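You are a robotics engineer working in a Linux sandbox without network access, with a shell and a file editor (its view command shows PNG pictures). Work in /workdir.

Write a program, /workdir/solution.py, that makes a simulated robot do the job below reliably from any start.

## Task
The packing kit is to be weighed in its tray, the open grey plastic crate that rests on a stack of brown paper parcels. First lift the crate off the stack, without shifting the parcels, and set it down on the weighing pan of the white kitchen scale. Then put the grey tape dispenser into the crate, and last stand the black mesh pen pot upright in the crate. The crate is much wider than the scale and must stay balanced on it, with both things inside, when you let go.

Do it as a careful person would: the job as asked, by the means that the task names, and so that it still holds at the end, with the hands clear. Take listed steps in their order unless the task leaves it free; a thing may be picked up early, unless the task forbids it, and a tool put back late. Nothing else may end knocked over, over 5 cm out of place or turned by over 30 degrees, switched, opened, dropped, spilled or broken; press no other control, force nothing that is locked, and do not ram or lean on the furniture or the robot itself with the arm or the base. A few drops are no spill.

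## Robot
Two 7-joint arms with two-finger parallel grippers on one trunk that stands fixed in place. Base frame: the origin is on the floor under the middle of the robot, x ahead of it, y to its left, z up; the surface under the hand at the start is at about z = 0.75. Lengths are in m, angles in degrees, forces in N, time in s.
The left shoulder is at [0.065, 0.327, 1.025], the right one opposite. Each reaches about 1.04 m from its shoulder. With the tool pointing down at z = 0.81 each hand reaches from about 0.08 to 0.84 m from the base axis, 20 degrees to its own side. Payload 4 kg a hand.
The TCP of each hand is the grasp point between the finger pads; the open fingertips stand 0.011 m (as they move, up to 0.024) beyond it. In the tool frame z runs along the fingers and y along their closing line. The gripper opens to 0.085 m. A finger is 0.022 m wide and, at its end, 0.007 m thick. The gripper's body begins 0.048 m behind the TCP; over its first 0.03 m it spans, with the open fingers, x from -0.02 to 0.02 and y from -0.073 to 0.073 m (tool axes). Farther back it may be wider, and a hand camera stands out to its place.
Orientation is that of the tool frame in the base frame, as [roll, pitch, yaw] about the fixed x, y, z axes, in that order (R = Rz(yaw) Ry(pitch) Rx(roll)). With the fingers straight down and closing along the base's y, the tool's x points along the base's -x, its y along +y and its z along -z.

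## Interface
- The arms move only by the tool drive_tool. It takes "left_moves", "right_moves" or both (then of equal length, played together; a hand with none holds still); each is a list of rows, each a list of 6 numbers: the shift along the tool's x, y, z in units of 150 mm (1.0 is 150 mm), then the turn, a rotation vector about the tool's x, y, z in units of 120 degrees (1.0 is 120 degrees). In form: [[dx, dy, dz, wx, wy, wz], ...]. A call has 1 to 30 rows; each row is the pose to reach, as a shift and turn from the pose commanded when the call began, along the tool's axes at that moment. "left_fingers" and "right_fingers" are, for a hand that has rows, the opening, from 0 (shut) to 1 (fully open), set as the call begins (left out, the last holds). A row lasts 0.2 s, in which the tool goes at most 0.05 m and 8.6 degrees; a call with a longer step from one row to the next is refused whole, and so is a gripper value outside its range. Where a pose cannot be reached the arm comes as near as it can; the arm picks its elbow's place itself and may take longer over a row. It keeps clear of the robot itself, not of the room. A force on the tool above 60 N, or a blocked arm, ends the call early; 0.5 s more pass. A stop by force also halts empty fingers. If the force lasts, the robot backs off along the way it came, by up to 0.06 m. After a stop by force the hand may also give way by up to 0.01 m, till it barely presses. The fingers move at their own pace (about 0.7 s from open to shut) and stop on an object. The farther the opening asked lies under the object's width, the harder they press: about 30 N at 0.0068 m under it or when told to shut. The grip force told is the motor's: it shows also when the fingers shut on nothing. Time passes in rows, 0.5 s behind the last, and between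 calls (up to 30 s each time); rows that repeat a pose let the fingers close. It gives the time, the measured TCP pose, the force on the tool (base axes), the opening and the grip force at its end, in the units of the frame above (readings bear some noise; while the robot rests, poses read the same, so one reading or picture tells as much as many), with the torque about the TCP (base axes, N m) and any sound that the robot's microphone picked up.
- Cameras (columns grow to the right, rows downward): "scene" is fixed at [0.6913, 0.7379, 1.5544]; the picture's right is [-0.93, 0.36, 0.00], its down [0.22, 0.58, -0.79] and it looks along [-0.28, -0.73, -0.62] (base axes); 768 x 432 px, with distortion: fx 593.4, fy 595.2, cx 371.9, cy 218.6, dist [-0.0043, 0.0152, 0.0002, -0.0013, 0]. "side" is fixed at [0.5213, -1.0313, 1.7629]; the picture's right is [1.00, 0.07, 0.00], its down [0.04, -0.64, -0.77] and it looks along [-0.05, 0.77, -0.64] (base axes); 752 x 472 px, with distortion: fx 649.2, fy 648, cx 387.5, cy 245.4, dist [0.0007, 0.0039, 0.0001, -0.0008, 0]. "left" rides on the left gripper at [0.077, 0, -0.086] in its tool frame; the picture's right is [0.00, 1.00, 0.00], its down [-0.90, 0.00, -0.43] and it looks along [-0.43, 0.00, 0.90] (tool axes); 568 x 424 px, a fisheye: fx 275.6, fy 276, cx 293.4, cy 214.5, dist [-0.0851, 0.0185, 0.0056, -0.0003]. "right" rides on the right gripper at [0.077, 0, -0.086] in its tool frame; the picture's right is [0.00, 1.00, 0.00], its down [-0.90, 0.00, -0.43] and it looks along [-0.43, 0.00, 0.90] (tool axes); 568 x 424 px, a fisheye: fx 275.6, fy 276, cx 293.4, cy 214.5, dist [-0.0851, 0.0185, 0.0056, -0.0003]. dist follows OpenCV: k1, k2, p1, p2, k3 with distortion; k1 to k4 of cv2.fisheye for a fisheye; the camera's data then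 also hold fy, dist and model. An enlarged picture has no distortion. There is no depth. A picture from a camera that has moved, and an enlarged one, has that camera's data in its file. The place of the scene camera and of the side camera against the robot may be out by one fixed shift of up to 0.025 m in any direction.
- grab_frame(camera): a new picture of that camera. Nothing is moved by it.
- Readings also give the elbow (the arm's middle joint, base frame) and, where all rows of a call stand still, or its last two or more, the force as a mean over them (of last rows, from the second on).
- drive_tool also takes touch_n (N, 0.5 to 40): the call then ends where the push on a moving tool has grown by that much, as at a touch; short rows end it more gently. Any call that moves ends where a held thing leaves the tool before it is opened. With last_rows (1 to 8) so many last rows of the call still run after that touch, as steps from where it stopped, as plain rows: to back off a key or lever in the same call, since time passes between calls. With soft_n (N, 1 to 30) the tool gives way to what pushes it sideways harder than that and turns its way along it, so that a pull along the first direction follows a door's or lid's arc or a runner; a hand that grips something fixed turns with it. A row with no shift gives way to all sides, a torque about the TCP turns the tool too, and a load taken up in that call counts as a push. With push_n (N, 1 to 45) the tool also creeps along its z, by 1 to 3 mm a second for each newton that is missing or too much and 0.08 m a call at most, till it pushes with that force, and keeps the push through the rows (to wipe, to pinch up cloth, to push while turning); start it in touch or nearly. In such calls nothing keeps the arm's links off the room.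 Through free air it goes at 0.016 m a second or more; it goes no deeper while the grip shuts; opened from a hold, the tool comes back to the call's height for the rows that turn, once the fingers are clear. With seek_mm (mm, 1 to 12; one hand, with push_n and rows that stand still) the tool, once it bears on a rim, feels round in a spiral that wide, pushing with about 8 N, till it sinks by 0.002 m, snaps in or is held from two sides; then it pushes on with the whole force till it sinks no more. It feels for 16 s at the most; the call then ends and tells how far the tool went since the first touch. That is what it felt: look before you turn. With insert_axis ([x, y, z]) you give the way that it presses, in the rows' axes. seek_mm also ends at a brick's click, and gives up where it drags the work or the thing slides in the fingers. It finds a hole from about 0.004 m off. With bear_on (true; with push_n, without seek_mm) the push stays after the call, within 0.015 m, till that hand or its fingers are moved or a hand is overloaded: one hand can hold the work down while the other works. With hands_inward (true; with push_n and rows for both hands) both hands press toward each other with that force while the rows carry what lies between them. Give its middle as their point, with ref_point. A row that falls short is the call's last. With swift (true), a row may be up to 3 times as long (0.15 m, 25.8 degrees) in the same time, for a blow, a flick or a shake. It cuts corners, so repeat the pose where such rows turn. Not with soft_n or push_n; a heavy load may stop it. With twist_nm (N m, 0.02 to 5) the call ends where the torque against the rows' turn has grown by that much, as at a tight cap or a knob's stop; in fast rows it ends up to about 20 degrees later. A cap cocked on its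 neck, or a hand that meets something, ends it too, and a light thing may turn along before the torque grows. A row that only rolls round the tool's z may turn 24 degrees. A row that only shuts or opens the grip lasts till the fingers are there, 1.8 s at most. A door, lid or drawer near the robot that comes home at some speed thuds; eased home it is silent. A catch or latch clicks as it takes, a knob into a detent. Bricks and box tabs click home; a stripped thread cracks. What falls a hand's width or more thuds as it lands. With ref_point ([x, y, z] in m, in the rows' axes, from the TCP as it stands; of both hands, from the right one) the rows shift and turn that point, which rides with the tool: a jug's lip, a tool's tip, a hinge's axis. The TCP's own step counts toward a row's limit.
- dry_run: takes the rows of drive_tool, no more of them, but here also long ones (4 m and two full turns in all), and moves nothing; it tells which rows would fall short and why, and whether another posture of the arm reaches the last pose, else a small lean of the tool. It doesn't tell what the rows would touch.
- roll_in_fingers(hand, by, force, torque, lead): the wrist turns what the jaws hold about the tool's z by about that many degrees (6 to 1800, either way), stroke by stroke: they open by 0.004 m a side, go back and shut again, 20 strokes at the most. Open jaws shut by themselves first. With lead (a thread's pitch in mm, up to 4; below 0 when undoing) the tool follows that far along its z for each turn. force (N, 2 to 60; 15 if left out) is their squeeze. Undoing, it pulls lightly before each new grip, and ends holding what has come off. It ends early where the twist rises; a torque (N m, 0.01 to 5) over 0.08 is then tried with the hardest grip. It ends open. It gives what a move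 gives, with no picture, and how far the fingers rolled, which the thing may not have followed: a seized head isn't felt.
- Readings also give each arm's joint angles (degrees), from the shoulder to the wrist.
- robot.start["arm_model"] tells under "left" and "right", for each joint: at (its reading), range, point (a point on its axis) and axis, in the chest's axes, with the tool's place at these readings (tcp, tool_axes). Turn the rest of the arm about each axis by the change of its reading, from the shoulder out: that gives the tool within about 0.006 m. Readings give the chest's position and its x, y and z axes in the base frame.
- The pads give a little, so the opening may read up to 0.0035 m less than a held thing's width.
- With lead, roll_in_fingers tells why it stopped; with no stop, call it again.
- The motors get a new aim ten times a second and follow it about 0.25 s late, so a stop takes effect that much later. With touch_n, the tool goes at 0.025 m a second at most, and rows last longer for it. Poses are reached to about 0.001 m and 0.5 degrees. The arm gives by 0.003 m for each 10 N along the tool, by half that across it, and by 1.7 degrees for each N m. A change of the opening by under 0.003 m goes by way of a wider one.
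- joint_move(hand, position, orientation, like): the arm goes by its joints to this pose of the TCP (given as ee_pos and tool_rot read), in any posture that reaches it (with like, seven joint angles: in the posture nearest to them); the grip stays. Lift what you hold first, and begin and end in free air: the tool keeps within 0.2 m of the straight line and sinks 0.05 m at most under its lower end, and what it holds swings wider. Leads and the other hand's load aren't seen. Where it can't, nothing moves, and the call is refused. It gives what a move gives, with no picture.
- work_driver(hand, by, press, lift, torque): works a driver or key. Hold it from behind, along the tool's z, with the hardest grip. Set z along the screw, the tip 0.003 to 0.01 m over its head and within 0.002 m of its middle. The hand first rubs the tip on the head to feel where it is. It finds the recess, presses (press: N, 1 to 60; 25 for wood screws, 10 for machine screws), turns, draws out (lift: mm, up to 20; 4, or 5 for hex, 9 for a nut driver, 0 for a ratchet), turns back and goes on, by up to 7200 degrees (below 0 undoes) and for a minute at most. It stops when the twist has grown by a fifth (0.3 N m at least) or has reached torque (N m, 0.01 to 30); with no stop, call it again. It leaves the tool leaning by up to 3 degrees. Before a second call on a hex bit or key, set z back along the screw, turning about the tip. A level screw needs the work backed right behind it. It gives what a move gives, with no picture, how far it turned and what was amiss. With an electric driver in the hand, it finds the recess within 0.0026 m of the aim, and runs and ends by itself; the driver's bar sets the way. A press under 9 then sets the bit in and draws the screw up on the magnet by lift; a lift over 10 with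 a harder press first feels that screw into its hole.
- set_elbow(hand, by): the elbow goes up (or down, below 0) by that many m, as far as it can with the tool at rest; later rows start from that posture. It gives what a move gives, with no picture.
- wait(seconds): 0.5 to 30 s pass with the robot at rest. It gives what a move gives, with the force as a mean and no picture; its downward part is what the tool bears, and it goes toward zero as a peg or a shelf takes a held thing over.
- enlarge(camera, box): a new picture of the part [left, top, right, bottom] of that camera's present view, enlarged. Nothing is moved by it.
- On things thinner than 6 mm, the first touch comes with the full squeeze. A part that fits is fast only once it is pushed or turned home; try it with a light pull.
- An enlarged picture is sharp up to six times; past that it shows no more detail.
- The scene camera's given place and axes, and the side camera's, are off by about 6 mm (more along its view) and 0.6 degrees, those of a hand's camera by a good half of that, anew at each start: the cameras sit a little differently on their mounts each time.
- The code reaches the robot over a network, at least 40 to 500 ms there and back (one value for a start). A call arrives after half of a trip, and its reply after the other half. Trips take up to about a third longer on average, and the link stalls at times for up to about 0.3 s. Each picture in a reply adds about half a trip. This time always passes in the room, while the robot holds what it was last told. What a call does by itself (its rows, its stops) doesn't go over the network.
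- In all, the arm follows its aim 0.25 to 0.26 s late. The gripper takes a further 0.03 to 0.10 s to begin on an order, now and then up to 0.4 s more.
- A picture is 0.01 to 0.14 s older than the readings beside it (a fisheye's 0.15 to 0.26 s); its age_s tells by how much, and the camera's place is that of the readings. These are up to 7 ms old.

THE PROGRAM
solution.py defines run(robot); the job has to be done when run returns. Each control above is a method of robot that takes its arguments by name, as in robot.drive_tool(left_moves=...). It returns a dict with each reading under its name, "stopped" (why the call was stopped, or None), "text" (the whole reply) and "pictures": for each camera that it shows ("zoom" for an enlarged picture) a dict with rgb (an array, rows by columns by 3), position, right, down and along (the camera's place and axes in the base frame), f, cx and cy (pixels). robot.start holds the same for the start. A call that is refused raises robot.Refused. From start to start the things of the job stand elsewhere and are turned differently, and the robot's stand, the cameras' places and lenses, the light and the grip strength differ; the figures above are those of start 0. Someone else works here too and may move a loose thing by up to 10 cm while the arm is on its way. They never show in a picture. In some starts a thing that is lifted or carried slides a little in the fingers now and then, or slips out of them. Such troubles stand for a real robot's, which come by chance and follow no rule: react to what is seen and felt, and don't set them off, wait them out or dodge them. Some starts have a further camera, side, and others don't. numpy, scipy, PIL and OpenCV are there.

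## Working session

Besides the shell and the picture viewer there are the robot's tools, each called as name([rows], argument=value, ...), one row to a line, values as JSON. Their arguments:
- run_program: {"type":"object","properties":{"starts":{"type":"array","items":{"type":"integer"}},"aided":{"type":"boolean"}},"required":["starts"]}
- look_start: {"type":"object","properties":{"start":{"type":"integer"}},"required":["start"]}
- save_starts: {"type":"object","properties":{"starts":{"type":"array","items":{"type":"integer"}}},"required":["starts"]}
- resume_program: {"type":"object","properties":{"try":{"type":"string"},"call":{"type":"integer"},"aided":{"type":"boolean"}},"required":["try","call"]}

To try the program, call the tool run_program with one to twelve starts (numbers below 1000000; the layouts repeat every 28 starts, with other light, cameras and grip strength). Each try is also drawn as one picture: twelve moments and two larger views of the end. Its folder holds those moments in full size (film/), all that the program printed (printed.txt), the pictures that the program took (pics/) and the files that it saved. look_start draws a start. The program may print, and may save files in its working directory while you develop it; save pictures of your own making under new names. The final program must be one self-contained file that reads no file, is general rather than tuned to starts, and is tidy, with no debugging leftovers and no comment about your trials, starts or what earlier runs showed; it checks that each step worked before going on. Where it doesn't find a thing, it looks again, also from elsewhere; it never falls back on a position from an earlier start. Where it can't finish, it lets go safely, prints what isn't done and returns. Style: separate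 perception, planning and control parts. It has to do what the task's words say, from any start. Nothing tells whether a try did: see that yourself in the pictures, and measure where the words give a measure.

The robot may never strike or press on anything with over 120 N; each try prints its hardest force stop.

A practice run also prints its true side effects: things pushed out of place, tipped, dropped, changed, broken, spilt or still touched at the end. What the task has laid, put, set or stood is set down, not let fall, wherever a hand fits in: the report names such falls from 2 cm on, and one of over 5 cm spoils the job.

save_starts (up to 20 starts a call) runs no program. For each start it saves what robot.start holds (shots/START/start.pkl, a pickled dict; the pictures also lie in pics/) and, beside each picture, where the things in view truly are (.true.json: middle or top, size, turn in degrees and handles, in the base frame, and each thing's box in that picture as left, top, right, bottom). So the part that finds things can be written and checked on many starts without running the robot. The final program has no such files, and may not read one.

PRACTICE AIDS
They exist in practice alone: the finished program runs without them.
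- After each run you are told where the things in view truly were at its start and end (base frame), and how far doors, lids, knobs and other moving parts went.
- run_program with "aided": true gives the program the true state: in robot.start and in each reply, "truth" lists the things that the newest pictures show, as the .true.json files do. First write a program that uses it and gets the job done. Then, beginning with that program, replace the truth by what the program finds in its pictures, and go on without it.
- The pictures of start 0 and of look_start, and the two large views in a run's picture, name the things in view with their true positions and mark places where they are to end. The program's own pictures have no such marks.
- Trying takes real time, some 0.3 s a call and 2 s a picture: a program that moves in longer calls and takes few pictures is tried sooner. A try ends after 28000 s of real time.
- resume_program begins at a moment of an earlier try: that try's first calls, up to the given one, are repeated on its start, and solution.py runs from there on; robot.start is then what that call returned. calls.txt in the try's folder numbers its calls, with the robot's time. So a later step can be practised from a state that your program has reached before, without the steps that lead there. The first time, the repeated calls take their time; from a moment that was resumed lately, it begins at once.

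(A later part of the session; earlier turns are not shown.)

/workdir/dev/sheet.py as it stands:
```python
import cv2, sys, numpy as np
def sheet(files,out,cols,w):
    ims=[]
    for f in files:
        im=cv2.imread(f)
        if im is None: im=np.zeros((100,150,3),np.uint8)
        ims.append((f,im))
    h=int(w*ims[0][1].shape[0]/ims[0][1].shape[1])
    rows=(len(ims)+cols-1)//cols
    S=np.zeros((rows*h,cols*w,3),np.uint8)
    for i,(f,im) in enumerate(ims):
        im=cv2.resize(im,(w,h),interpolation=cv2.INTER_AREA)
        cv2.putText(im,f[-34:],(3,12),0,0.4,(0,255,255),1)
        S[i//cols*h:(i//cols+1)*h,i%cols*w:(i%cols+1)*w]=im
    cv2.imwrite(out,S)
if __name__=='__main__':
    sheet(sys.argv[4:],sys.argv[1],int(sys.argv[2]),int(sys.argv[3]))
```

View /workdir/dev/s1.png

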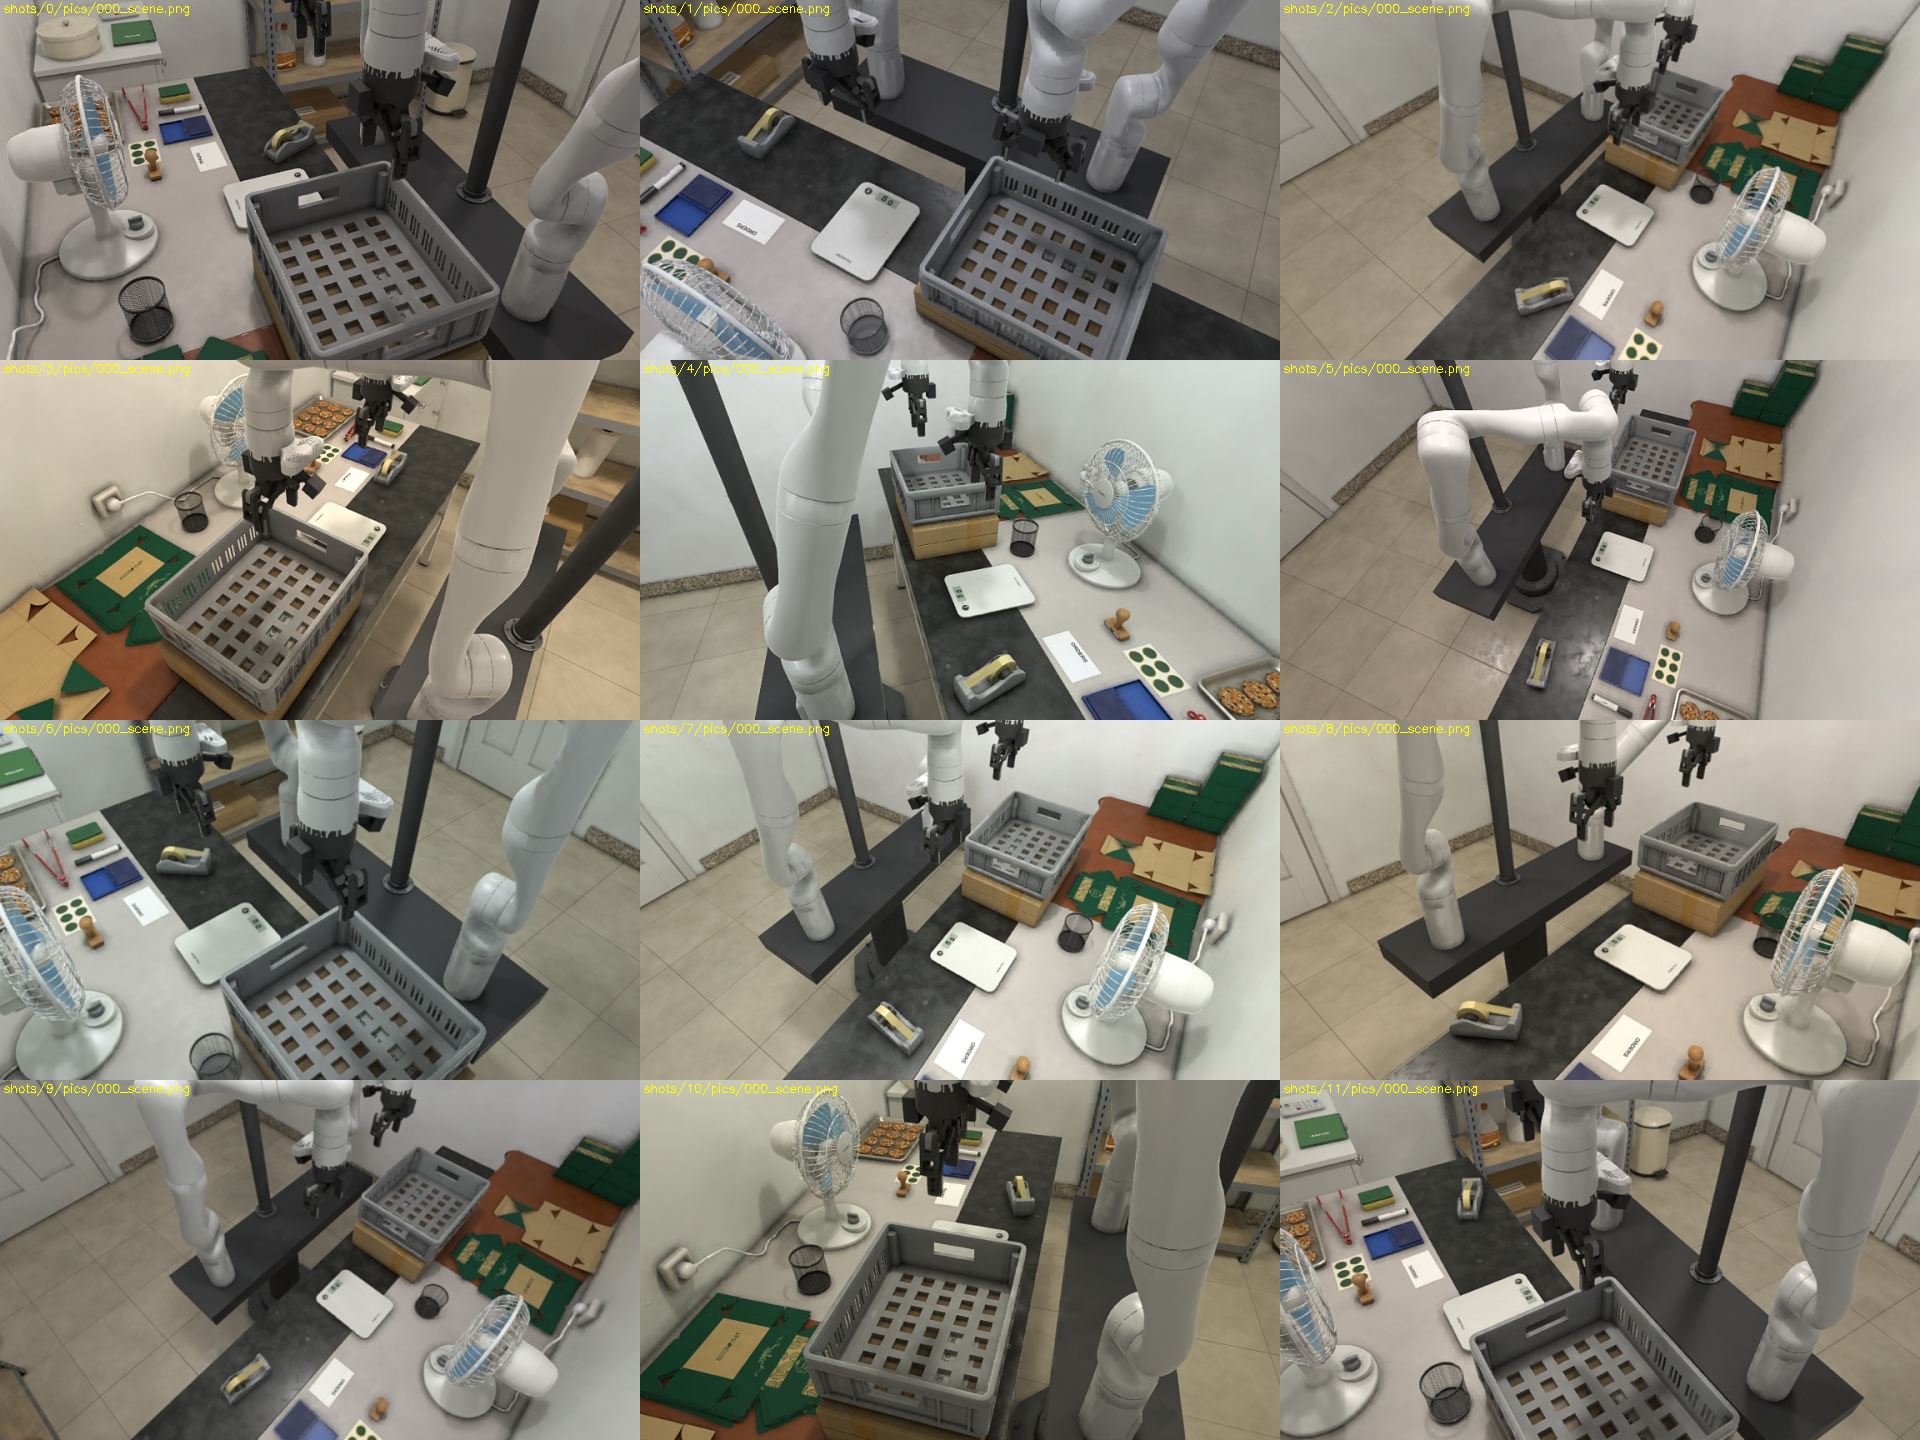

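View /workdir/dev/s2.png

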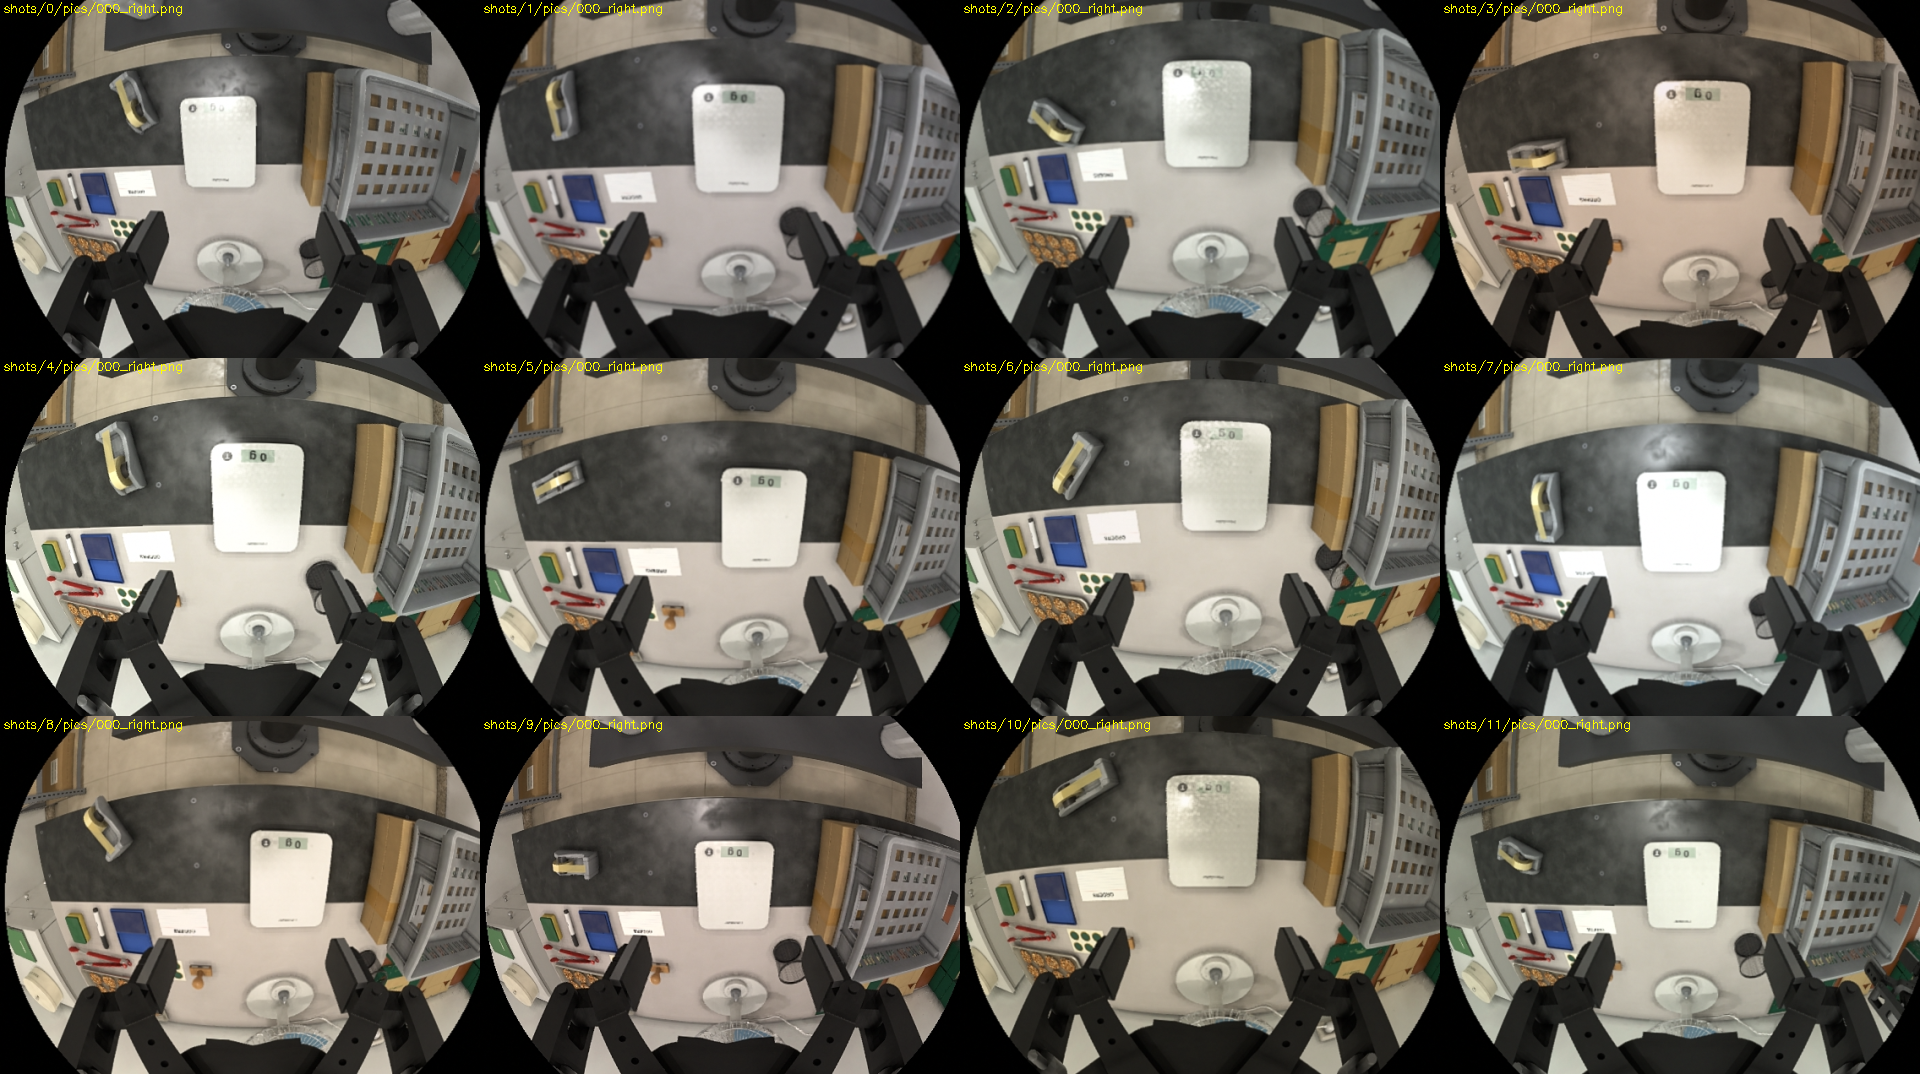

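```bash
cd /workdir; cat > dev/xlib.py <<'E'
import numpy as np, cv2, json, pickle
from scipy.spatial.transform import Rotation as Rot
HANDS=('left','right')
def down(yaw=0.0,lean=0.0,side=0.0):
    return (Rot.from_euler('z',yaw,degrees=True)*Rot.from_euler('y',-lean,degrees=True)*Rot.from_euler('x',side,degrees=True)).as_matrix()@np.diag([-1.,1,-1])
class X:
    def __init__(s,robot):
        s.r=robot; s.last=robot.start; s.n=0; s.truth={}
        s.take(robot.start)
    def take(s,rep):
        if 'left_ee_pos' in rep: s.last=rep
        for t in rep.get('truth',[]) or []:
            s.truth[t['name']]=t
        return rep
    def pose(s,h):
        return np.array(s.last[h+'_ee_pos']),Rot.from_euler('xyz',s.last[h+'_tool_rot'],degrees=True).as_matrix()
    def rows(s,h,p1,R1,n):
        p,R=s.pose(h)
        d=R.T@(np.array(p1)-p); w=Rot.from_matrix(R.T@R1).as_rotvec(degrees=True)
        return [list(np.r_[d/0.15,w/120]*(i+1)/n) for i in range(n)]
    def move(s,goals,fingers={},step=0.035,hold=0,**kw):
        while True:
            n=1
            for h,(p1,R1) in goals.items():
                p,R=s.pose(h)
                n=max(n,int(np.ceil(np.linalg.norm(np.array(p1)-p)/step)),int(np.ceil(np.degrees(Rot.from_matrix(R.T@R1).magnitude())/7)))
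            a={}
            for h,(p1,R1) in goals.items():
                r=s.rows(h,p1,R1,n); r=(r+[r[-1]]*hold)[:30]
                a[h+'_moves']=r
                if h in fingers: a[h+'_fingers']=fingers[h]
            rep=s.take(s.r.drive_tool(**a,**kw))
            if n<=30 or rep['stopped']: break
        s.show('move',rep)
        return rep
    def grip(s,f,n=5):
        a={}
        for h,v in f.items(): a[h+'_moves']=[[0]*6]*n; a[h+'_fingers']=v
        rep=s.take(s.r.drive_tool(**a)); s.show('grip',rep); return rep
    def show(s,tag,rep):
        print(tag,'t',rep['time_s'],rep['stopped'],list(rep.get('pictures',{})))
        for h in HANDS: print('   ',h,rep[h+'_ee_pos'],rep[h+'_tool_rot'],'F',rep[h+'_contact_force'],'T',rep[h+'_ft_torque'],'w',rep[h+'_width'],rep[h+'_grip_force'],'J',rep[h+'_joint angles'])
E
cat dev/xlib.py - > solution.py <<'E'
def run(robot):
    x=X(robot); T=x.truth
    tape=np.array(T['tape dispenser']['centre']); ty=T['tape dispenser']['yaw']
    pot=np.array(T['pen pot']['centre']); cr=np.array(T['delivery crate']['centre']); pan=np.array(T['kitchen scale pan']['top'])
    rep=x.move({'right':([tape[0],tape[1],0.92],down(0)),'left':([pot[0]-0.05,pot[1],1.0],down(0))})
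    print(rep['text']); print({k:v for k,v in rep.items() if k not in('pictures','text','truth')}.keys())
    rep=robot.grab_frame(camera='right'); print(rep['text'], rep.keys())
    rep=robot.enlarge(camera='right',box=[180,100,400,320]); print(rep['text'], {k:(v if k!='rgb' else v.shape) for k,v in rep['pictures']['zoom'].items()})
    rep=robot.grab_frame(camera='left')
    rep=robot.enlarge(camera='left',box=[200,150,400,330])
    x.move({'right':([pan[0],pan[1],0.95],down(0)),'left':([cr[0],cr[1]+0.175,1.06],down(0))})
    rep=robot.enlarge(camera='right',box=[150,60,430,300])
    rep=robot.enlarge(camera='left',box=[150,60,430,300])
    x.move({'right':([cr[0],cr[1]-0.175,1.06],down(0))})
    x.move({'right':([cr[0],cr[1]-0.175,0.965],down(0)),'left':([cr[0],cr[1]+0.175,0.965],down(0))},fingers={'left':0.6,'right':0.6},step=0.02)
    x.grip({'left':0,'right':0})
    robot.grab_frame(camera='right')
    x.move({'right':([cr[0],cr[1]-0.175,1.0],down(0)),'left':([cr[0],cr[1]+0.175,1.0],down(0))},step=0.01,hold=4)
    x.move({'right':([pan[0],pan[1]-0.175,1.0],down(0)),'left':([pan[0],pan[1]+0.175,1.0],down(0))},step=0.025,hold=4)
    x.move({'right':([pan[0],pan[1]-0.175,0.89],down(0)),'left':([pan[0],pan[1]+0.175,0.89],down(0))},step=0.02,hold=4)
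    rep=x.move({'right':([pan[0],pan[1]-0.175,0.865],down(0)),'left':([pan[0],pan[1]+0.175,0.865],down(0))},step=0.002,touch_n=3)
    print(rep['text'])
    x.grip({'left':0.6,'right':0.6})
    x.move({'right':([pan[0],pan[1]-0.175,1.05],down(0)),'left':([pan[0],pan[1]+0.175,1.05],down(0))},step=0.02)
    x.move({'right':([pan[0],pan[1],1.05],down(0)),'left':([pan[0],pan[1]+0.4,1.1],down(0))})
    rep=robot.grab_frame(camera='right'); x.take(rep)
    print(json.dumps(rep['truth']))
    rep=robot.enlarge(camera='right',box=[150,60,430,300])
E
```

```text
(no output)
```

run_program(starts=[12], aided=true)

```text
start 12: the program ran to its end; ended at 37 s after 21 calls; force stops 0; side effects: none; picture: runs/003_start12/film.png
truly, at the start (base frame, m): delivery crate middle [0.46, 0.3, 0.92], turned -90.0 degrees; kitchen scale pan top [0.508, -0.1, 0.768], turned -90.0 degrees; tape dispenser middle [0.406, -0.569, 0.786], turned -40.0 degrees; crate top [0.46, 0.3, 0.872], turned -90.0 degrees; pen pot middle [0.825, 0.159, 0.799], turned 75.0 degrees; wrapped pack of box blanks middle [0.46, 0.3, 0.832], turned -90.0 degrees; wrapped pack of box blanks middle [0.46, 0.3, 0.777], turned -90.0 degrees; kitchen scale tare button middle [0.404, -0.155, 0.769], slid to -0.0 (shut 0.0, open 0.002); kitchen scale middle [0.49, -0.1, 0.759], turned -90.0 degrees
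truly, at the end (base frame, m): delivery crate middle [0.508, -0.099, 0.828], turned -90.0 degrees; kitchen scale pan top [0.508, -0.1, 0.768], turned -90.0 degrees; tape dispenser middle [0.406, -0.569, 0.786], turned -40.0 degrees; crate top [0.508, -0.099, 0.78], turned -90.0 degrees; pen pot middle [0.825, 0.159, 0.799], turned 75.0 degrees; wrapped pack of box blanks middle [0.459, 0.306, 0.832], turned -90.0 degrees; kitchen scale middle [0.49, -0.1, 0.759], turned -90.0 degrees; kitchen scale tare button middle [0.404, -0.155, 0.767], slid to 0.002 (shut 0.0, open 0.002); wrapped pack of box blanks middle [0.46, 0.3, 0.777], turned -90.0 degrees; desk fan vanes middle [0.843, -0.09, 1.015], turned to -0.0 degrees (shut 0.0, open 180.0); top green box blank tuck flap middle [0.648, 0.363, 0.758], turned to -0.1 degrees (shut 90.0, open 0.0); green box blank tuck flap middle [0.645, 0.37, 0.754], turned to 0.0 degrees (shut 90.0, open 0.0); green box blank tuck flap middle [0.651, 0.376, 0.756], turned to -0.0 degrees (shut 90.0, open 0.0); green box blank tuck flap middle [0.652, 0.396, 0.752], turned to 0.0 degrees (shut 90.0, open 0.0); desk fan speed dial middle [0.815, -0.09, 0.797], turned to 0.0 degrees (shut 0.0, open 120.0); order card middle [0.6, -0.35, 0.75], turned -88.0 degrees
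truly, parts that move: kitchen scale tare button slides from 0 (shut) to 2 (open) mm: -0 at the start, -0 to 2 on the way, 2 at the end; desk fan vanes turns from 0 (shut) to 180 (open) degrees: -0 at the start, -0 to -0 on the way, -0 at the end; top green box blank left dust flap turns from 90 (shut) to 0 (open) degrees: 0 at the start, 0 to 0 on the way, 0 at the end; top green box blank left back hook flap turns from 90 (shut) to 0 (open) degrees: -0 at the start, -0 to -0 on the way, -0 at the end; top green box blank lid turns from 90 (shut) to 0 (open) degrees: 0 at the start, 0 to 0 on the way, 0 at the end; top green box blank tuck flap turns from 90 (shut) to 0 (open) degrees: -0.1 at the start, -0.1 to -0.1 on the way, -0.1 at the end; ink pad lid turns from 0 (shut) to 180 (open) degrees: 180 at the start, 180 to 180 on the way, 180 at the end; green box blank left dust flap turns from 90 (shut) to 0 (open) degrees: 0 at the start, 0 to 0 on the way, 0 at the end
0, "tilt": 0, "foot_top_z": [0.768, 0.889], "handles": [[0.509, 0.076, 0.873], [0.508, -0.274, 0.873]]}, {"name": "kitchen scale pan", "top": [0.508, -0.1, 0.768], "size": [0.146, 0.14], "yaw": -90.0}, {"name": "tape dispenser", "centre": [0.406, -0.569, 0.786], "size": [0.15, 0.058, 0.072], "yaw": -40.0, "tilt": 0, "foot_top_z": [0.75, 0.822]}, {"name": "crate", "top": [0.508, -0.099, 0.78], "size": [0.322, 0.262], "yaw": -90.0}, {"name": "pen pot", "centre": [0.825, 0.159, 0.799], "size": [0.08, 0.08, 0.098], "yaw": 75.0, "tilt": 0, "foot_top_z": [0.75, 0.848]}, {"name": "wrapped pack of box blanks", "centre": [0.459, 0.306, 0.832], "size": [0.4, 0.28, 0.055], "yaw": -90.0, "tilt": 0, "foot_top_z": [0.805, 0.86]}, {"name": "kitchen scale", "centre": [0.49, -0.1, 0.759], "size": [0.17, 0.22, 0.018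], "yaw": -90.0, "tilt": 0, "foot_top_z": [0.75, 0.768]}, {"name": "kitchen scale tare button", "centre": [0.404, -0.155, 0.767], "handles": [[0.404, -0.155, 0.768]], "moves": "slides", "axis": [0.0, 0.0, -1.0], "now": 0.002, "shut_open": [0.0, 0.002]}, {"name": "wrapped pack of box blanks", "centre": [0.46, 0.3, 0.777], "size": [0.4, 0.28, 0.055], "yaw": -90.0, "tilt": 0, "foot_top_z": [0.75, 0.805]}, {"name": "desk fan vanes", "centre": [0.843, -0.09, 1.015], "moves": "turns", "axis": [1.0, 0.0, 0.0], "pivot": [0.87, -0.09, 1.015], "now": -0.0, "shut_open": [0.0, 180.0]}, {"name": "top green box blank tuck flap", "centre": [0.648, 0.363, 0.758], "moves": "turns", "axis": [0.02, -1.0, 0.0], "pivot": [0.658, 0.363, 0.757], "now": -0.1, "shut_open": [90.0, 0.0]}, {"name": "green box blank tuck flap", "centre": [0.645, 0.37, 0.754], "moves": "turns", "axis": [0.02, -1.0, 0.0], "pivot": [0.655, 0.37, 0.754], "now": 0.0, "shut_open": [90.0, 0.0]}, {"name": "green box blank tuck flap", "centre": [0.651, 0.376, 0.756], "moves": "turns", "axis": [-0.01, -1.0, 0.0], "pivot": [0.661, 0.376, 0.756], "now": -0.0, "shut_open": [90.0, 0.0]}, {"name": "green box blank tuck flap", "centre": [0.652, 0.396, 0.752], "moves": "turns", "axis": [-0.05, -1.0, 0.0], "pivot": [0.662, 0.395, 0.752], "now": 0.0, "shut_open": [90.0, 0.0]}, {"name": "desk fan speed dial", "centre": [0.815, -0.09, 0.797], "handles": [[0.815, -0.09, 0.796]], "moves": "turns", "axis": [0.0, 0.0, -1.0], "pivot": [0.815, -0.09, 0.786], "now": 0.0, "shut_open": [0.0, 120.0]}, {"name": "order card", "centre": [0.6, -0.35, 0.75], "size": [0.127, 0.076, 0.001], "yaw": -88.0, "tilt": 0, "foot_top_z": [0.75, 0.751]}]
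```

```bash
cd /workdir; ls runs/003_start12 runs/003_start12/pics runs/003_start12/film; cut -c1-260 runs/003_start12/printed.txt | head -120; cat runs/003_start12/calls.txt | cut -c1-150
```

```text
runs/003_start12:
calls.txt
film
film.png
pics
printed.txt
solution.py

runs/003_start12/film:
00_0s.png
01_5s.png
02_5s.png
03_12s.png
04_19s.png
05_19s.png
06_26s.png
07_26s.png
08_31s.png
09_36s.png
10_36s.png
11_37s.png

runs/003_start12/pics:
000_left.json
000_left.png
000_right.json
000_right.png
000_scene.json
000_scene.png
000_side.json
000_side.png
002_right.json
002_right.png
003_zoom.json
003_zoom.png
005_left.json
005_left.png
006_zoom.json
006_zoom.png
008_zoom.json
008_zoom.png
009_zoom.json
009_zoom.png
014_right.json
014_right.png
026_right.json
026_right.png
027_zoom.json
027_zoom.png
move t 4.6 None []
    left [0.7069, 0.1629, 1.0236] [180.0, 0.1, -180.0] F [0.1, 0.3, -0.2] T [0.0, -0.01, -0.03] w 0.0851 0.1 J [14.3, 65.5, -42.9, 1.1, 42.6, 113.5, 164.9]
    right [0.397, -0.5089, 0.9556] [179.8, -0.1, -180.0] F [0.4, -1.0, 0.0] T [0.0, -0.01, -0.01] w 0.0851 0.1 J [-74.2, 31.3, -68.2, 104.3, 31.5, 66.6, 175.6]
time_s: 4.6
left_ee_pos: [0.7069, 0.1629, 1.0236]
left_tool_rot: [180.0, 0.1, -180.0]
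left_contact_force: [0.1, 0.3, -0.2]
left_ft_torque: [0.0, -0.01, -0.03]
left_width: 0.0851
left_grip_force: 0.1
left_joint angles: [14.3, 65.5, -42.9, 1.1, 42.6, 113.5, 164.9]
left_elbow: [0.431, 0.2437, 1.2032]
left hand out of reach, approached as far as the arm can: row 12 (row 12: joint 4 at its end (1 is at the shoulder); short by 0.017 m and 0.0 degrees)
right_ee_pos: [0.397, -0.5089, 0.9556]
right_tool_rot: [179.8, -0.1, -180.0]
right_contact_force: [0.4, -1.0, 0.0]
right_ft_torque: [0.0, -0.01, -0.01]
right_width: 0.0851
right_grip_force: 0.1
right_joint angles: [-74.2, 31.3, -68.2, 104.3, 31.5, 66.6, 175.6]
right_elbow: [0.1083, -0.5387, 1.3887]
left joints allow a turn about the tool's z of: [10.0, -340.0]
right joints allow a turn about the tool's z of: [360.0, -40.0]
chest position: [0.0002, 0.0001, 1.0247]
chest axes: [[1.0, 0.0, 0.0], [0.0, 1.0, 0.0], [0.0, 0.0, 1.0]]
dict_keys(['stopped', 'time_s', 'left_ee_pos', 'left_tool_rot', 'left_contact_force', 'left_ft_torque', 'left_width', 'left_grip_force', 'left_joint angles', 'left_elbow', 'left hand out of reach, approached as far as the arm can', 'right_ee_pos', 'right_tool_
taken dict_keys(['stopped', 'text', 'taken', 'truth', 'pictures'])
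2.21 times; it has an f, cx and cy of its own {'position': array([ 0.3189, -0.5074,  1.0414]), 'right': array([-4.0e-04,  1.0e+00,  1.5e-03]), 'down': array([ 9.034e-01, -2.000e-04,  4.287e-01]), 'along': array([ 0.4287,  0.0015, -0.9034]), 'f': 609.3, 'cx': 2
move t 9.3 None []
    left [0.4618, 0.4752, 1.061] [-179.9, 0.2, 179.9] F [0.6, 0.3, 0.0] T [0.04, 0.02, -0.02] w 0.0851 0.1 J [-63.0, 32.4, -73.2, 83.0, 30.8, 86.9, 171.0]
    right [0.5091, -0.1004, 0.9468] [-179.6, 0.0, 179.9] F [0.2, 0.4, -0.5] T [0.04, 0.02, 0.02] w 0.0851 0.0 J [-3.1, 43.2, -56.8, 81.5, 36.6, 75.1, 123.9]
move t 12.2 None []
    left [0.4623, 0.475, 1.0608] [180.0, 0.0, -180.0] F [-0.3, 0.7, 0.3] T [0.02, 0.01, -0.01] w 0.0851 0.1 J [-62.5, 32.4, -72.8, 82.8, 30.9, 87.1, 170.9]
    right [0.4587, 0.1276, 1.0621] [179.8, 0.0, 180.0] F [0.7, 0.5, -0.4] T [0.0, 0.03, -0.05] w 0.0851 0.1 J [35.8, 50.5, -50.2, 35.6, 37.5, 103.0, 116.8]
move t 13.8 None []
    left [0.4592, 0.4752, 0.9636] [180.0, 0.0, -180.0] F [0.8, -0.5, 0.5] T [0.0, 0.01, 0.01] w 0.0513 0.0 J [-63.1, 39.5, -72.5, 95.8, 39.0, 74.5, 163.1]
    right [0.4619, 0.1247, 0.9635] [179.9, 0.1, 180.0] F [-0.1, 0.2, 0.7] T [0.02, 0.04, -0.02] w 0.0512 0.1 J [29.8, 53.1, -51.7, 53.4, 38.9, 87.6, 111.1]
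grip t 15.9 None []
    left [0.4591, 0.475, 0.9638] [180.0, 0.0, -180.0] F [0.5, -1.4, 1.6] T [0.02, 0.59, 0.09] w 0.0099 40.8 J [-63.2, 39.4, -72.5, 95.9, 38.9, 74.4, 163.1]
    right [0.4621, 0.1249, 0.9643] [179.9, 0.1, 180.0] F [0.9, 2.2, -1.0] T [-0.07, 0.4, -0.01] w 0.0094 40.8 J [29.9, 53.0, -51.6, 53.2, 38.9, 87.7, 111.2]
move t 18.4 None []
    left [0.4598, 0.4736, 0.9974] [-179.9, -0.1, 179.5] F [-1.6, -3.7, -3.5] T [-0.11, -0.06, -0.1] w 0.0099 41.0 J [-63.6, 37.5, -74.4, 91.7, 36.5, 79.3, 165.5]
    right [0.4594, 0.1236, 0.9987] [180.0, 0.0, 179.6] F [2.1, 3.2, -4.0] T [0.14, 0.04, -0.35] w 0.0094 40.8 J [31.2, 51.5, -51.6, 48.8, 37.9, 92.5, 112.3]
move t 23.3 None []
    left [0.5106, 0.0747, 1.0024] [179.8, -0.1, -180.0] F [-1.6, -3.0, -4.7] T [0.15, 0.2, -0.2] w 0.0099 41.1 J [0.4, 42.6, -59.8, 72.0, 36.0, 84.7, 123.9]
    right [0.5107, -0.2751, 1.0022] [179.9, 0.4, -179.9] F [1.1, 3.3, -2.6] T [0.14, -0.16, -0.29] w 0.0101 41.2 J [-30.6, 35.0, -63.4, 86.4, 31.8, 77.8, 144.9]
move t 26.0 None []
    left [0.5095, 0.0745, 0.8888] [180.0, -0.2, 179.7] F [-1.8, -3.0, -4.4] T [-0.06, 0.22, -0.29] w 0.0099 40.8 J [-0.2, 49.4, -56.8, 83.8, 42.4, 70.0, 118.2]
    right [0.5079, -0.2757, 0.8894] [-179.9, 0.3, 179.7] F [2.2, 2.2, -4.0] T [0.02, -0.2, -0.51] w 0.0101 41.1 J [-28.2, 42.3, -57.9, 98.1, 40.3, 62.5, 137.1]
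move t 29.0 stopped in row 12 (left hand): the force on the tool changed by as much as was asked; the commanded pose now lies on the row's line, as far along as the tool got []
    left [0.5073, 0.0749, 0.8718] [-179.8, -0.4, -179.9] F [-1.0, -3.6, -2.9] T [0.05, 0.29, -0.18] w 0.0099 40.5 J [-0.2, 50.4, -55.9, 85.5, 43.2, 67.6, 117.0]
    right [0.5085, -0.2749, 0.8739] [-179.7, 0.1, -179.9] F [2.1, 2.3, -2.5] T [-0.03, -0.26, -0.23] w 0.0101 41.0 J [-27.2, 43.7, -56.7, 98.9, 41.7, 61.0, 136.3]
time_s: 29.0
left_ee_pos: [0.5073, 0.0749, 0.8718]
left_tool_rot: [-179.8, -0.4, -179.9]
left_contact_force: [-1.0, -3.6, -2.9]
left_ft_torque: [0.05, 0.29, -0.18]
left_width: 0.0099
left_grip_force: 40.5
left_joint angles: [-0.2, 50.4, -55.9, 85.5, 43.2, 67.6, 117.0]
left_elbow: [0.3822, 0.3406, 1.2988]
right_ee_pos: [0.5085, -0.2749, 0.8739]
right_tool_rot: [-179.7, 0.1, -179.9]
right_contact_force: [2.1, 2.3, -2.5]
right_ft_torque: [-0.03, -0.26, -0.23]
right_width: 0.0101
right_grip_force: 41.0
right_joint angles: [-27.2, 43.7, -56.7, 98.9, 41.7, 61.0, 136.3]
right_elbow: [0.3118, -0.4699, 1.3333]
left joints allow a turn about the tool's z of: [70.0, -360.0]
right joints allow a turn about the tool's z of: [360.0, -60.0]
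chest position: [0.0003, 0.0001, 1.0247]
chest axes: [[1.0, 0.0, -0.0001], [0.0, 1.0, 0.0], [0.0001, 0.0, 1.0]]
heard: click
stopped in row 12 (left hand): the force on the tool changed by as much as was asked; the commanded pose now lies on the row's line, as far along as the tool got
grip t 31.1 None []
    left [0.5091, 0.0748, 0.873] [-179.7, 0.7, -179.1] F [-1.1, -2.9, -0.4] T [-0.04, -0.05, 0.01] w 0.0516 0.0 J [-0.1, 49.8, -55.5, 86.2, 43.6, 66.5, 115.7]
    right [0.5072, -0.2758, 0.8728] [180.0, -0.4, -179.2] F [-0.8, 0.0, 0.6] T [0.04, 0.04, 0.03] w 0.0514 0.1 J [-27.5, 44.1, -56.9, 98.7, 41.5, 61.4, 137.3]
move t 33.6 None []
    left [0.5094, 0.0777, 1.0487] [179.9, -0.2, 180.0] F [0.4, -0.7, -0.2] T [0.04, 0.0, -0.02] w 0.0511 0.0 J [1.0, 40.5, -60.5, 65.9, 34.3, 91.3, 126.3]
    right [0.5077, -0.2764, 1.0514] [180.0, 0.0, 179.9] F [0.3, 0.1, 0.0] T [-0.01, 0.01, -0.01] w 0.0514 0.0 J [-30.7, 32.8, -65.1, 79.8, 29.5, 85.6, 147.0]
move t 36.4 None []
    left [0.5091, 0.2977, 1.1005] [179.9, -0.1, 180.0] F [-0.7, 0.5, 0.0] T [-0.06, -0.02, 0.0] w 0.0511 0.0 J [-32.9, 32.5, -68.7, 71.9, 30.2, 94.5, 150.2]
    right [0.5086, -0.0992, 1.0471] [180.0, -0.2, 179.9] F [-0.2, 0.4, 0.0] T [-0.01, -0.02, -0.02] w 0.0514 0.0 J [-1.9, 38.4, -58.8, 68.8, 31.9, 89.3, 128.9]
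[{"name": "delivery crate", "centre": [0.508, -0.099, 0.828], "size": [0.36, 0.3, 0.12], "yaw": -90.0, "tilt": 0, "foot_top_z": [0.768, 0.889], "handles": [[0.509, 0.076, 0.873], [0.508, -0.274, 0.873]]}, {"name": "kitchen scale pan", "top": [0.508, -0.1, 0.76
1 4.6 s drive_tool
2 4.8 s grab_frame
3 5.0 s enlarge
4 5.3 s grab_frame
5 5.5 s enlarge
6 9.3 s drive_tool
7 9.5 s enlarge
8 9.8 s enlarge
9 12.2 s drive_tool
10 13.8 s drive_tool
11 15.9 s drive_tool
12 16.1 s grab_frame
13 18.4 s drive_tool
14 23.3 s drive_tool
15 26.0 s drive_tool
16 29.0 s drive_tool
17 31.1 s drive_tool
18 33.6 s drive_tool
19 36.4 s drive_tool
20 36.6 s grab_frame
21 36.8 s enlarge
```

View /workdir/runs/003_start12/film.png

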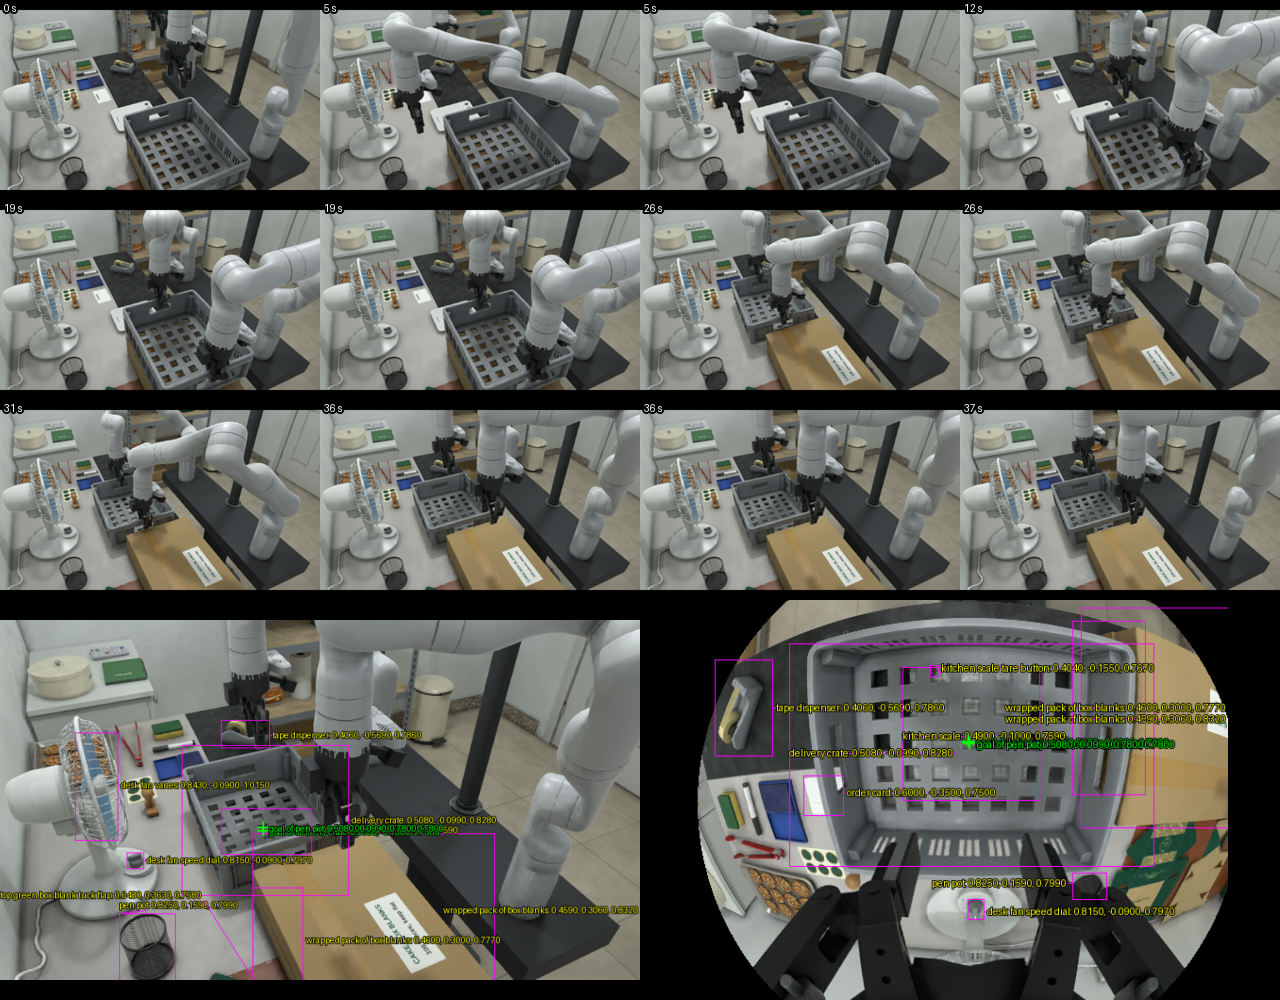

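```bash
cd /workdir; python3 -c "
import cv2
for n in ['003','006','008','009','027']: print(cv2.imread(f'runs/003_start12/pics/{n}_zoom.png').shape, open(f'runs/003_start12/pics/{n}_zoom.json').read())"; python3 dev/sheet.py dev/s1.png 3 560 runs/003_start12/pics/{003_zoom,006_zoom,008_zoom,009_zoom,014_right,027_zoom}.png
```

```text
(568, 568, 3) {"position": [0.3189, -0.5074, 1.0414], "right": [-0.0004, 1.0, 0.0015], "down": [0.9034, -0.0002, 0.4287], "along": [0.4287, 0.0015, -0.9034], "f": 609.3, "cx": 294.1, "cy": 297.4, "age_s": 0.178}
(568, 568, 3) {"position": [0.6303, 0.1634, 1.1104], "right": [0.0008, 1.0, -0.0006], "down": [0.9016, -0.0005, 0.4325], "along": [0.4325, -0.0009, -0.9016], "f": 678.2, "cx": 262.6, "cy": 205.5, "age_s": 0.233}
(568, 568, 3) {"position": [0.4302, -0.0985, 1.0323], "right": [0.0001, 1.0, -0.0045], "down": [0.9026, 0.0018, 0.4304], "along": [0.4304, -0.0041, -0.9026], "f": 417.5, "cx": 292.9, "cy": 364.5, "age_s": 0.19}
(568, 568, 3) {"position": [0.3858, 0.4752, 1.1472], "right": [0.0008, 1.0, -0.0003], "down": [0.9028, -0.0005, 0.4301], "along": [0.4301, -0.0006, -0.9028], "f": 417.5, "cx": 292.9, "cy": 364.5, "age_s": 0.241}
(568, 568, 3) {"position": [0.4305, -0.0976, 1.1329], "right": [0.0028, 1.0, -0.001], "down": [0.9047, -0.002, 0.4261], "along": [0.4261, -0.0021, -0.9047], "f": 417.5, "cx": 292.9, "cy": 364.5, "age_s": 0.184}
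```

View /workdir/dev/s1.png

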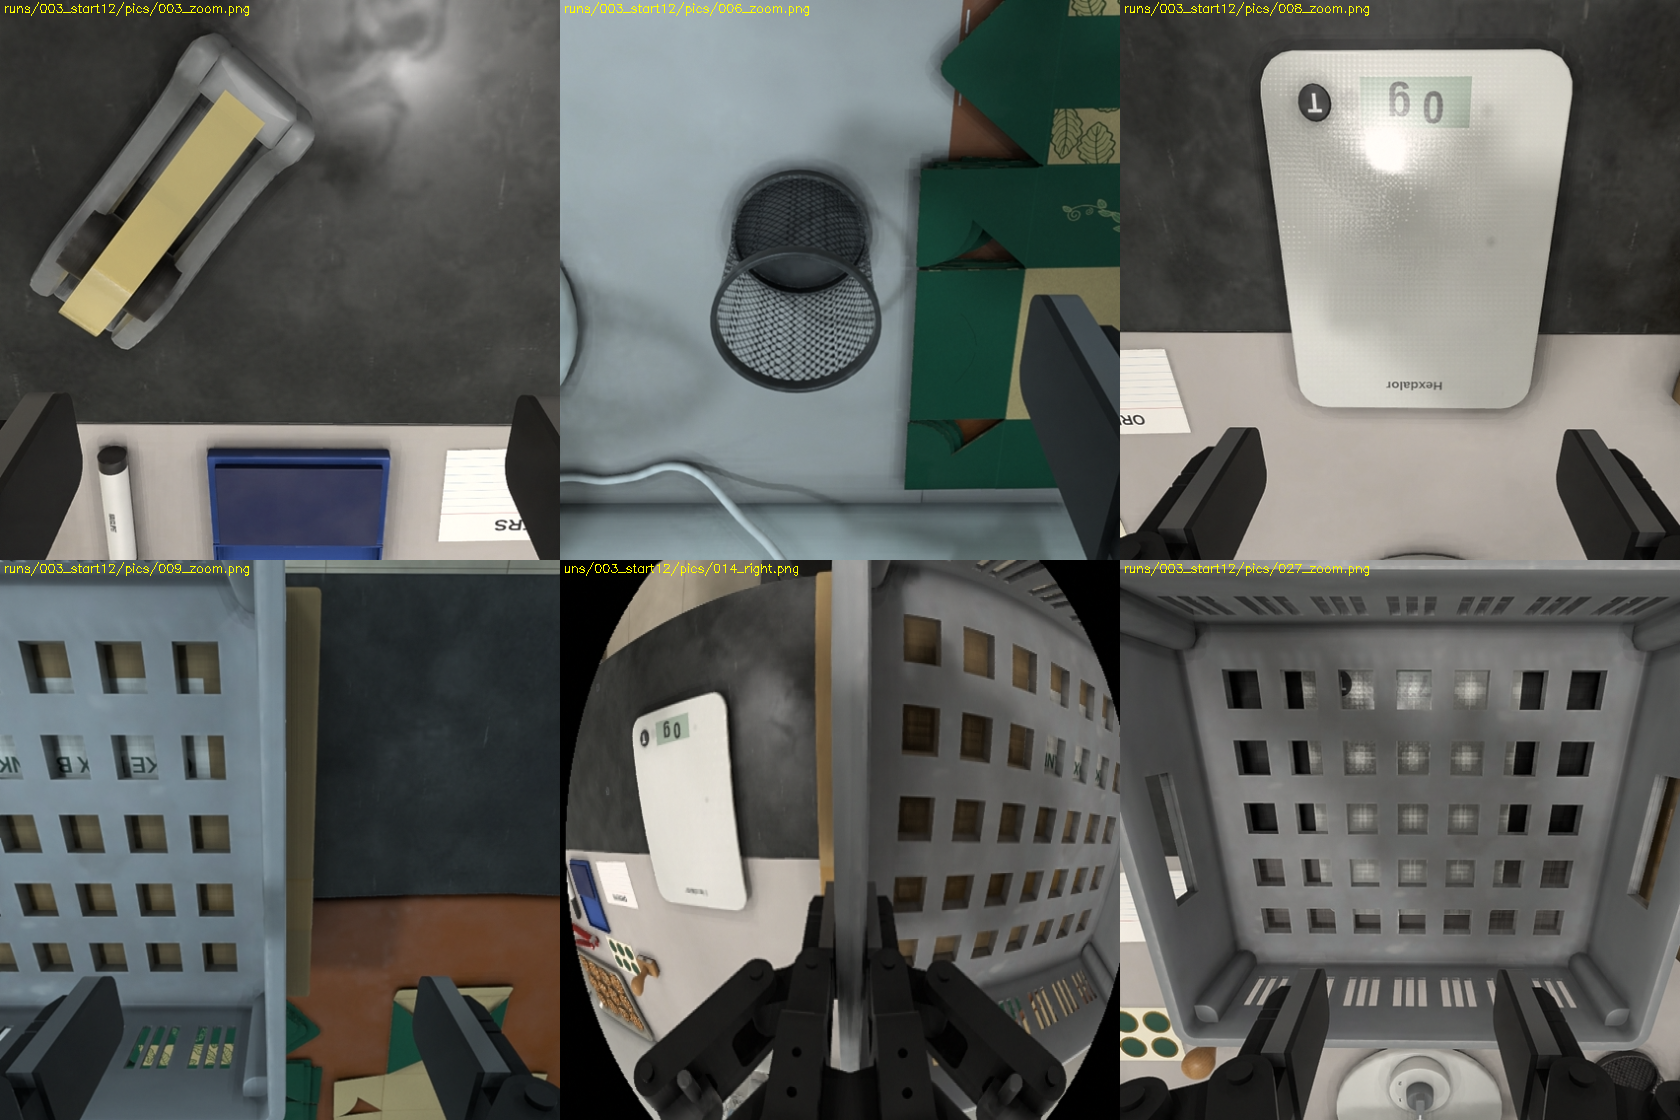

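```bash
cd /workdir; cat > dev/cam.py <<'E'
import numpy as np, cv2, json
class Cam:
    def __init__(s,d,rgb=None):
        s.rgb=d['rgb'] if rgb is None else rgb
        s.p=np.array(d['position'],float)
        R=np.array([d['right'],d['down'],d['along']],float); u,_,vt=np.linalg.svd(R); s.R=u@vt
        s.f=d['f']; s.fy=d.get('fy',d['f']); s.cx=d['cx']; s.cy=d['cy']; s.dist=d.get('dist'); s.model=d.get('model')
    def proj(s,P):
        q=(np.asarray(P,float)-s.p)@s.R.T
        if s.model=='fisheye':
            r=np.hypot(q[...,0],q[...,1])+1e-12; th=np.arctan2(r,q[...,2]); k=s.dist; t2=th*th
            td=th*(1+t2*(k[0]+t2*(k[1]+t2*(k[2]+t2*k[3])))); x=q[...,0]/r*td; y=q[...,1]/r*td
        else:
            x=q[...,0]/q[...,2]; y=q[...,1]/q[...,2]
            if s.dist is not None:
                k1,k2,p1,p2,k3=s.dist; r2=x*x+y*y; g=1+r2*(k1+r2*(k2+r2*k3))
                x,y=x*g+2*p1*x*y+p2*(r2+2*x*x),y*g+p1*(r2+2*y*y)+2*p2*x*y
        return np.stack([s.f*x+s.cx,s.fy*y+s.cy],-1)
    def ortho(s,c,z,half,res,yaw=0):
        n=int(2*half/res); a=(np.arange(n)-(n-1)/2)*res
        U,V=np.meshgrid(a,a,indexing='ij'); co,si=np.cos(np.radians(yaw)),np.sin(np.radians(yaw))
        P=np.stack([c[0]+co*U-si*V,c[1]+si*U+co*V,np.full_like(U,z)],-1); uv=s.proj(P).astype(np.float32)
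        return cv2.remap(s.rgb,uv[...,0],uv[...,1],cv2.INTER_LINEAR)
def load(path):
    return Cam(json.load(open(path.replace('.png','.json'))),cv2.imread(path)[...,::-1].copy())
def grid(im,res,step=0.02):
    im=im.copy(); n=im.shape[0]; c=(n-1)/2
    for k in range(-20,21):
        p=int(round(c+k*step/res))
        if 0<=p<n:
            im[p,::6]=(255,0,0) if k else (0,255,0); im[::6,p]=(255,0,0) if k else (0,255,0)
    return im
E
python3 - <<'E'
import sys; sys.path.insert(0,'/workdir/dev')
from cam import *
P='/workdir/runs/003_start12/pics/'
a=grid(load(P+'027_zoom.png').ortho((0.508,-0.099),0.78,0.2,0.0005),0.0005)
b=grid(load(P+'008_zoom.png').ortho((0.49,-0.1),0.768,0.2,0.0005),0.0005)
cv2.imwrite('/workdir/dev/s1.png',np.hstack([a,b])[...,::-1])
E
```

```text
(no output)
```

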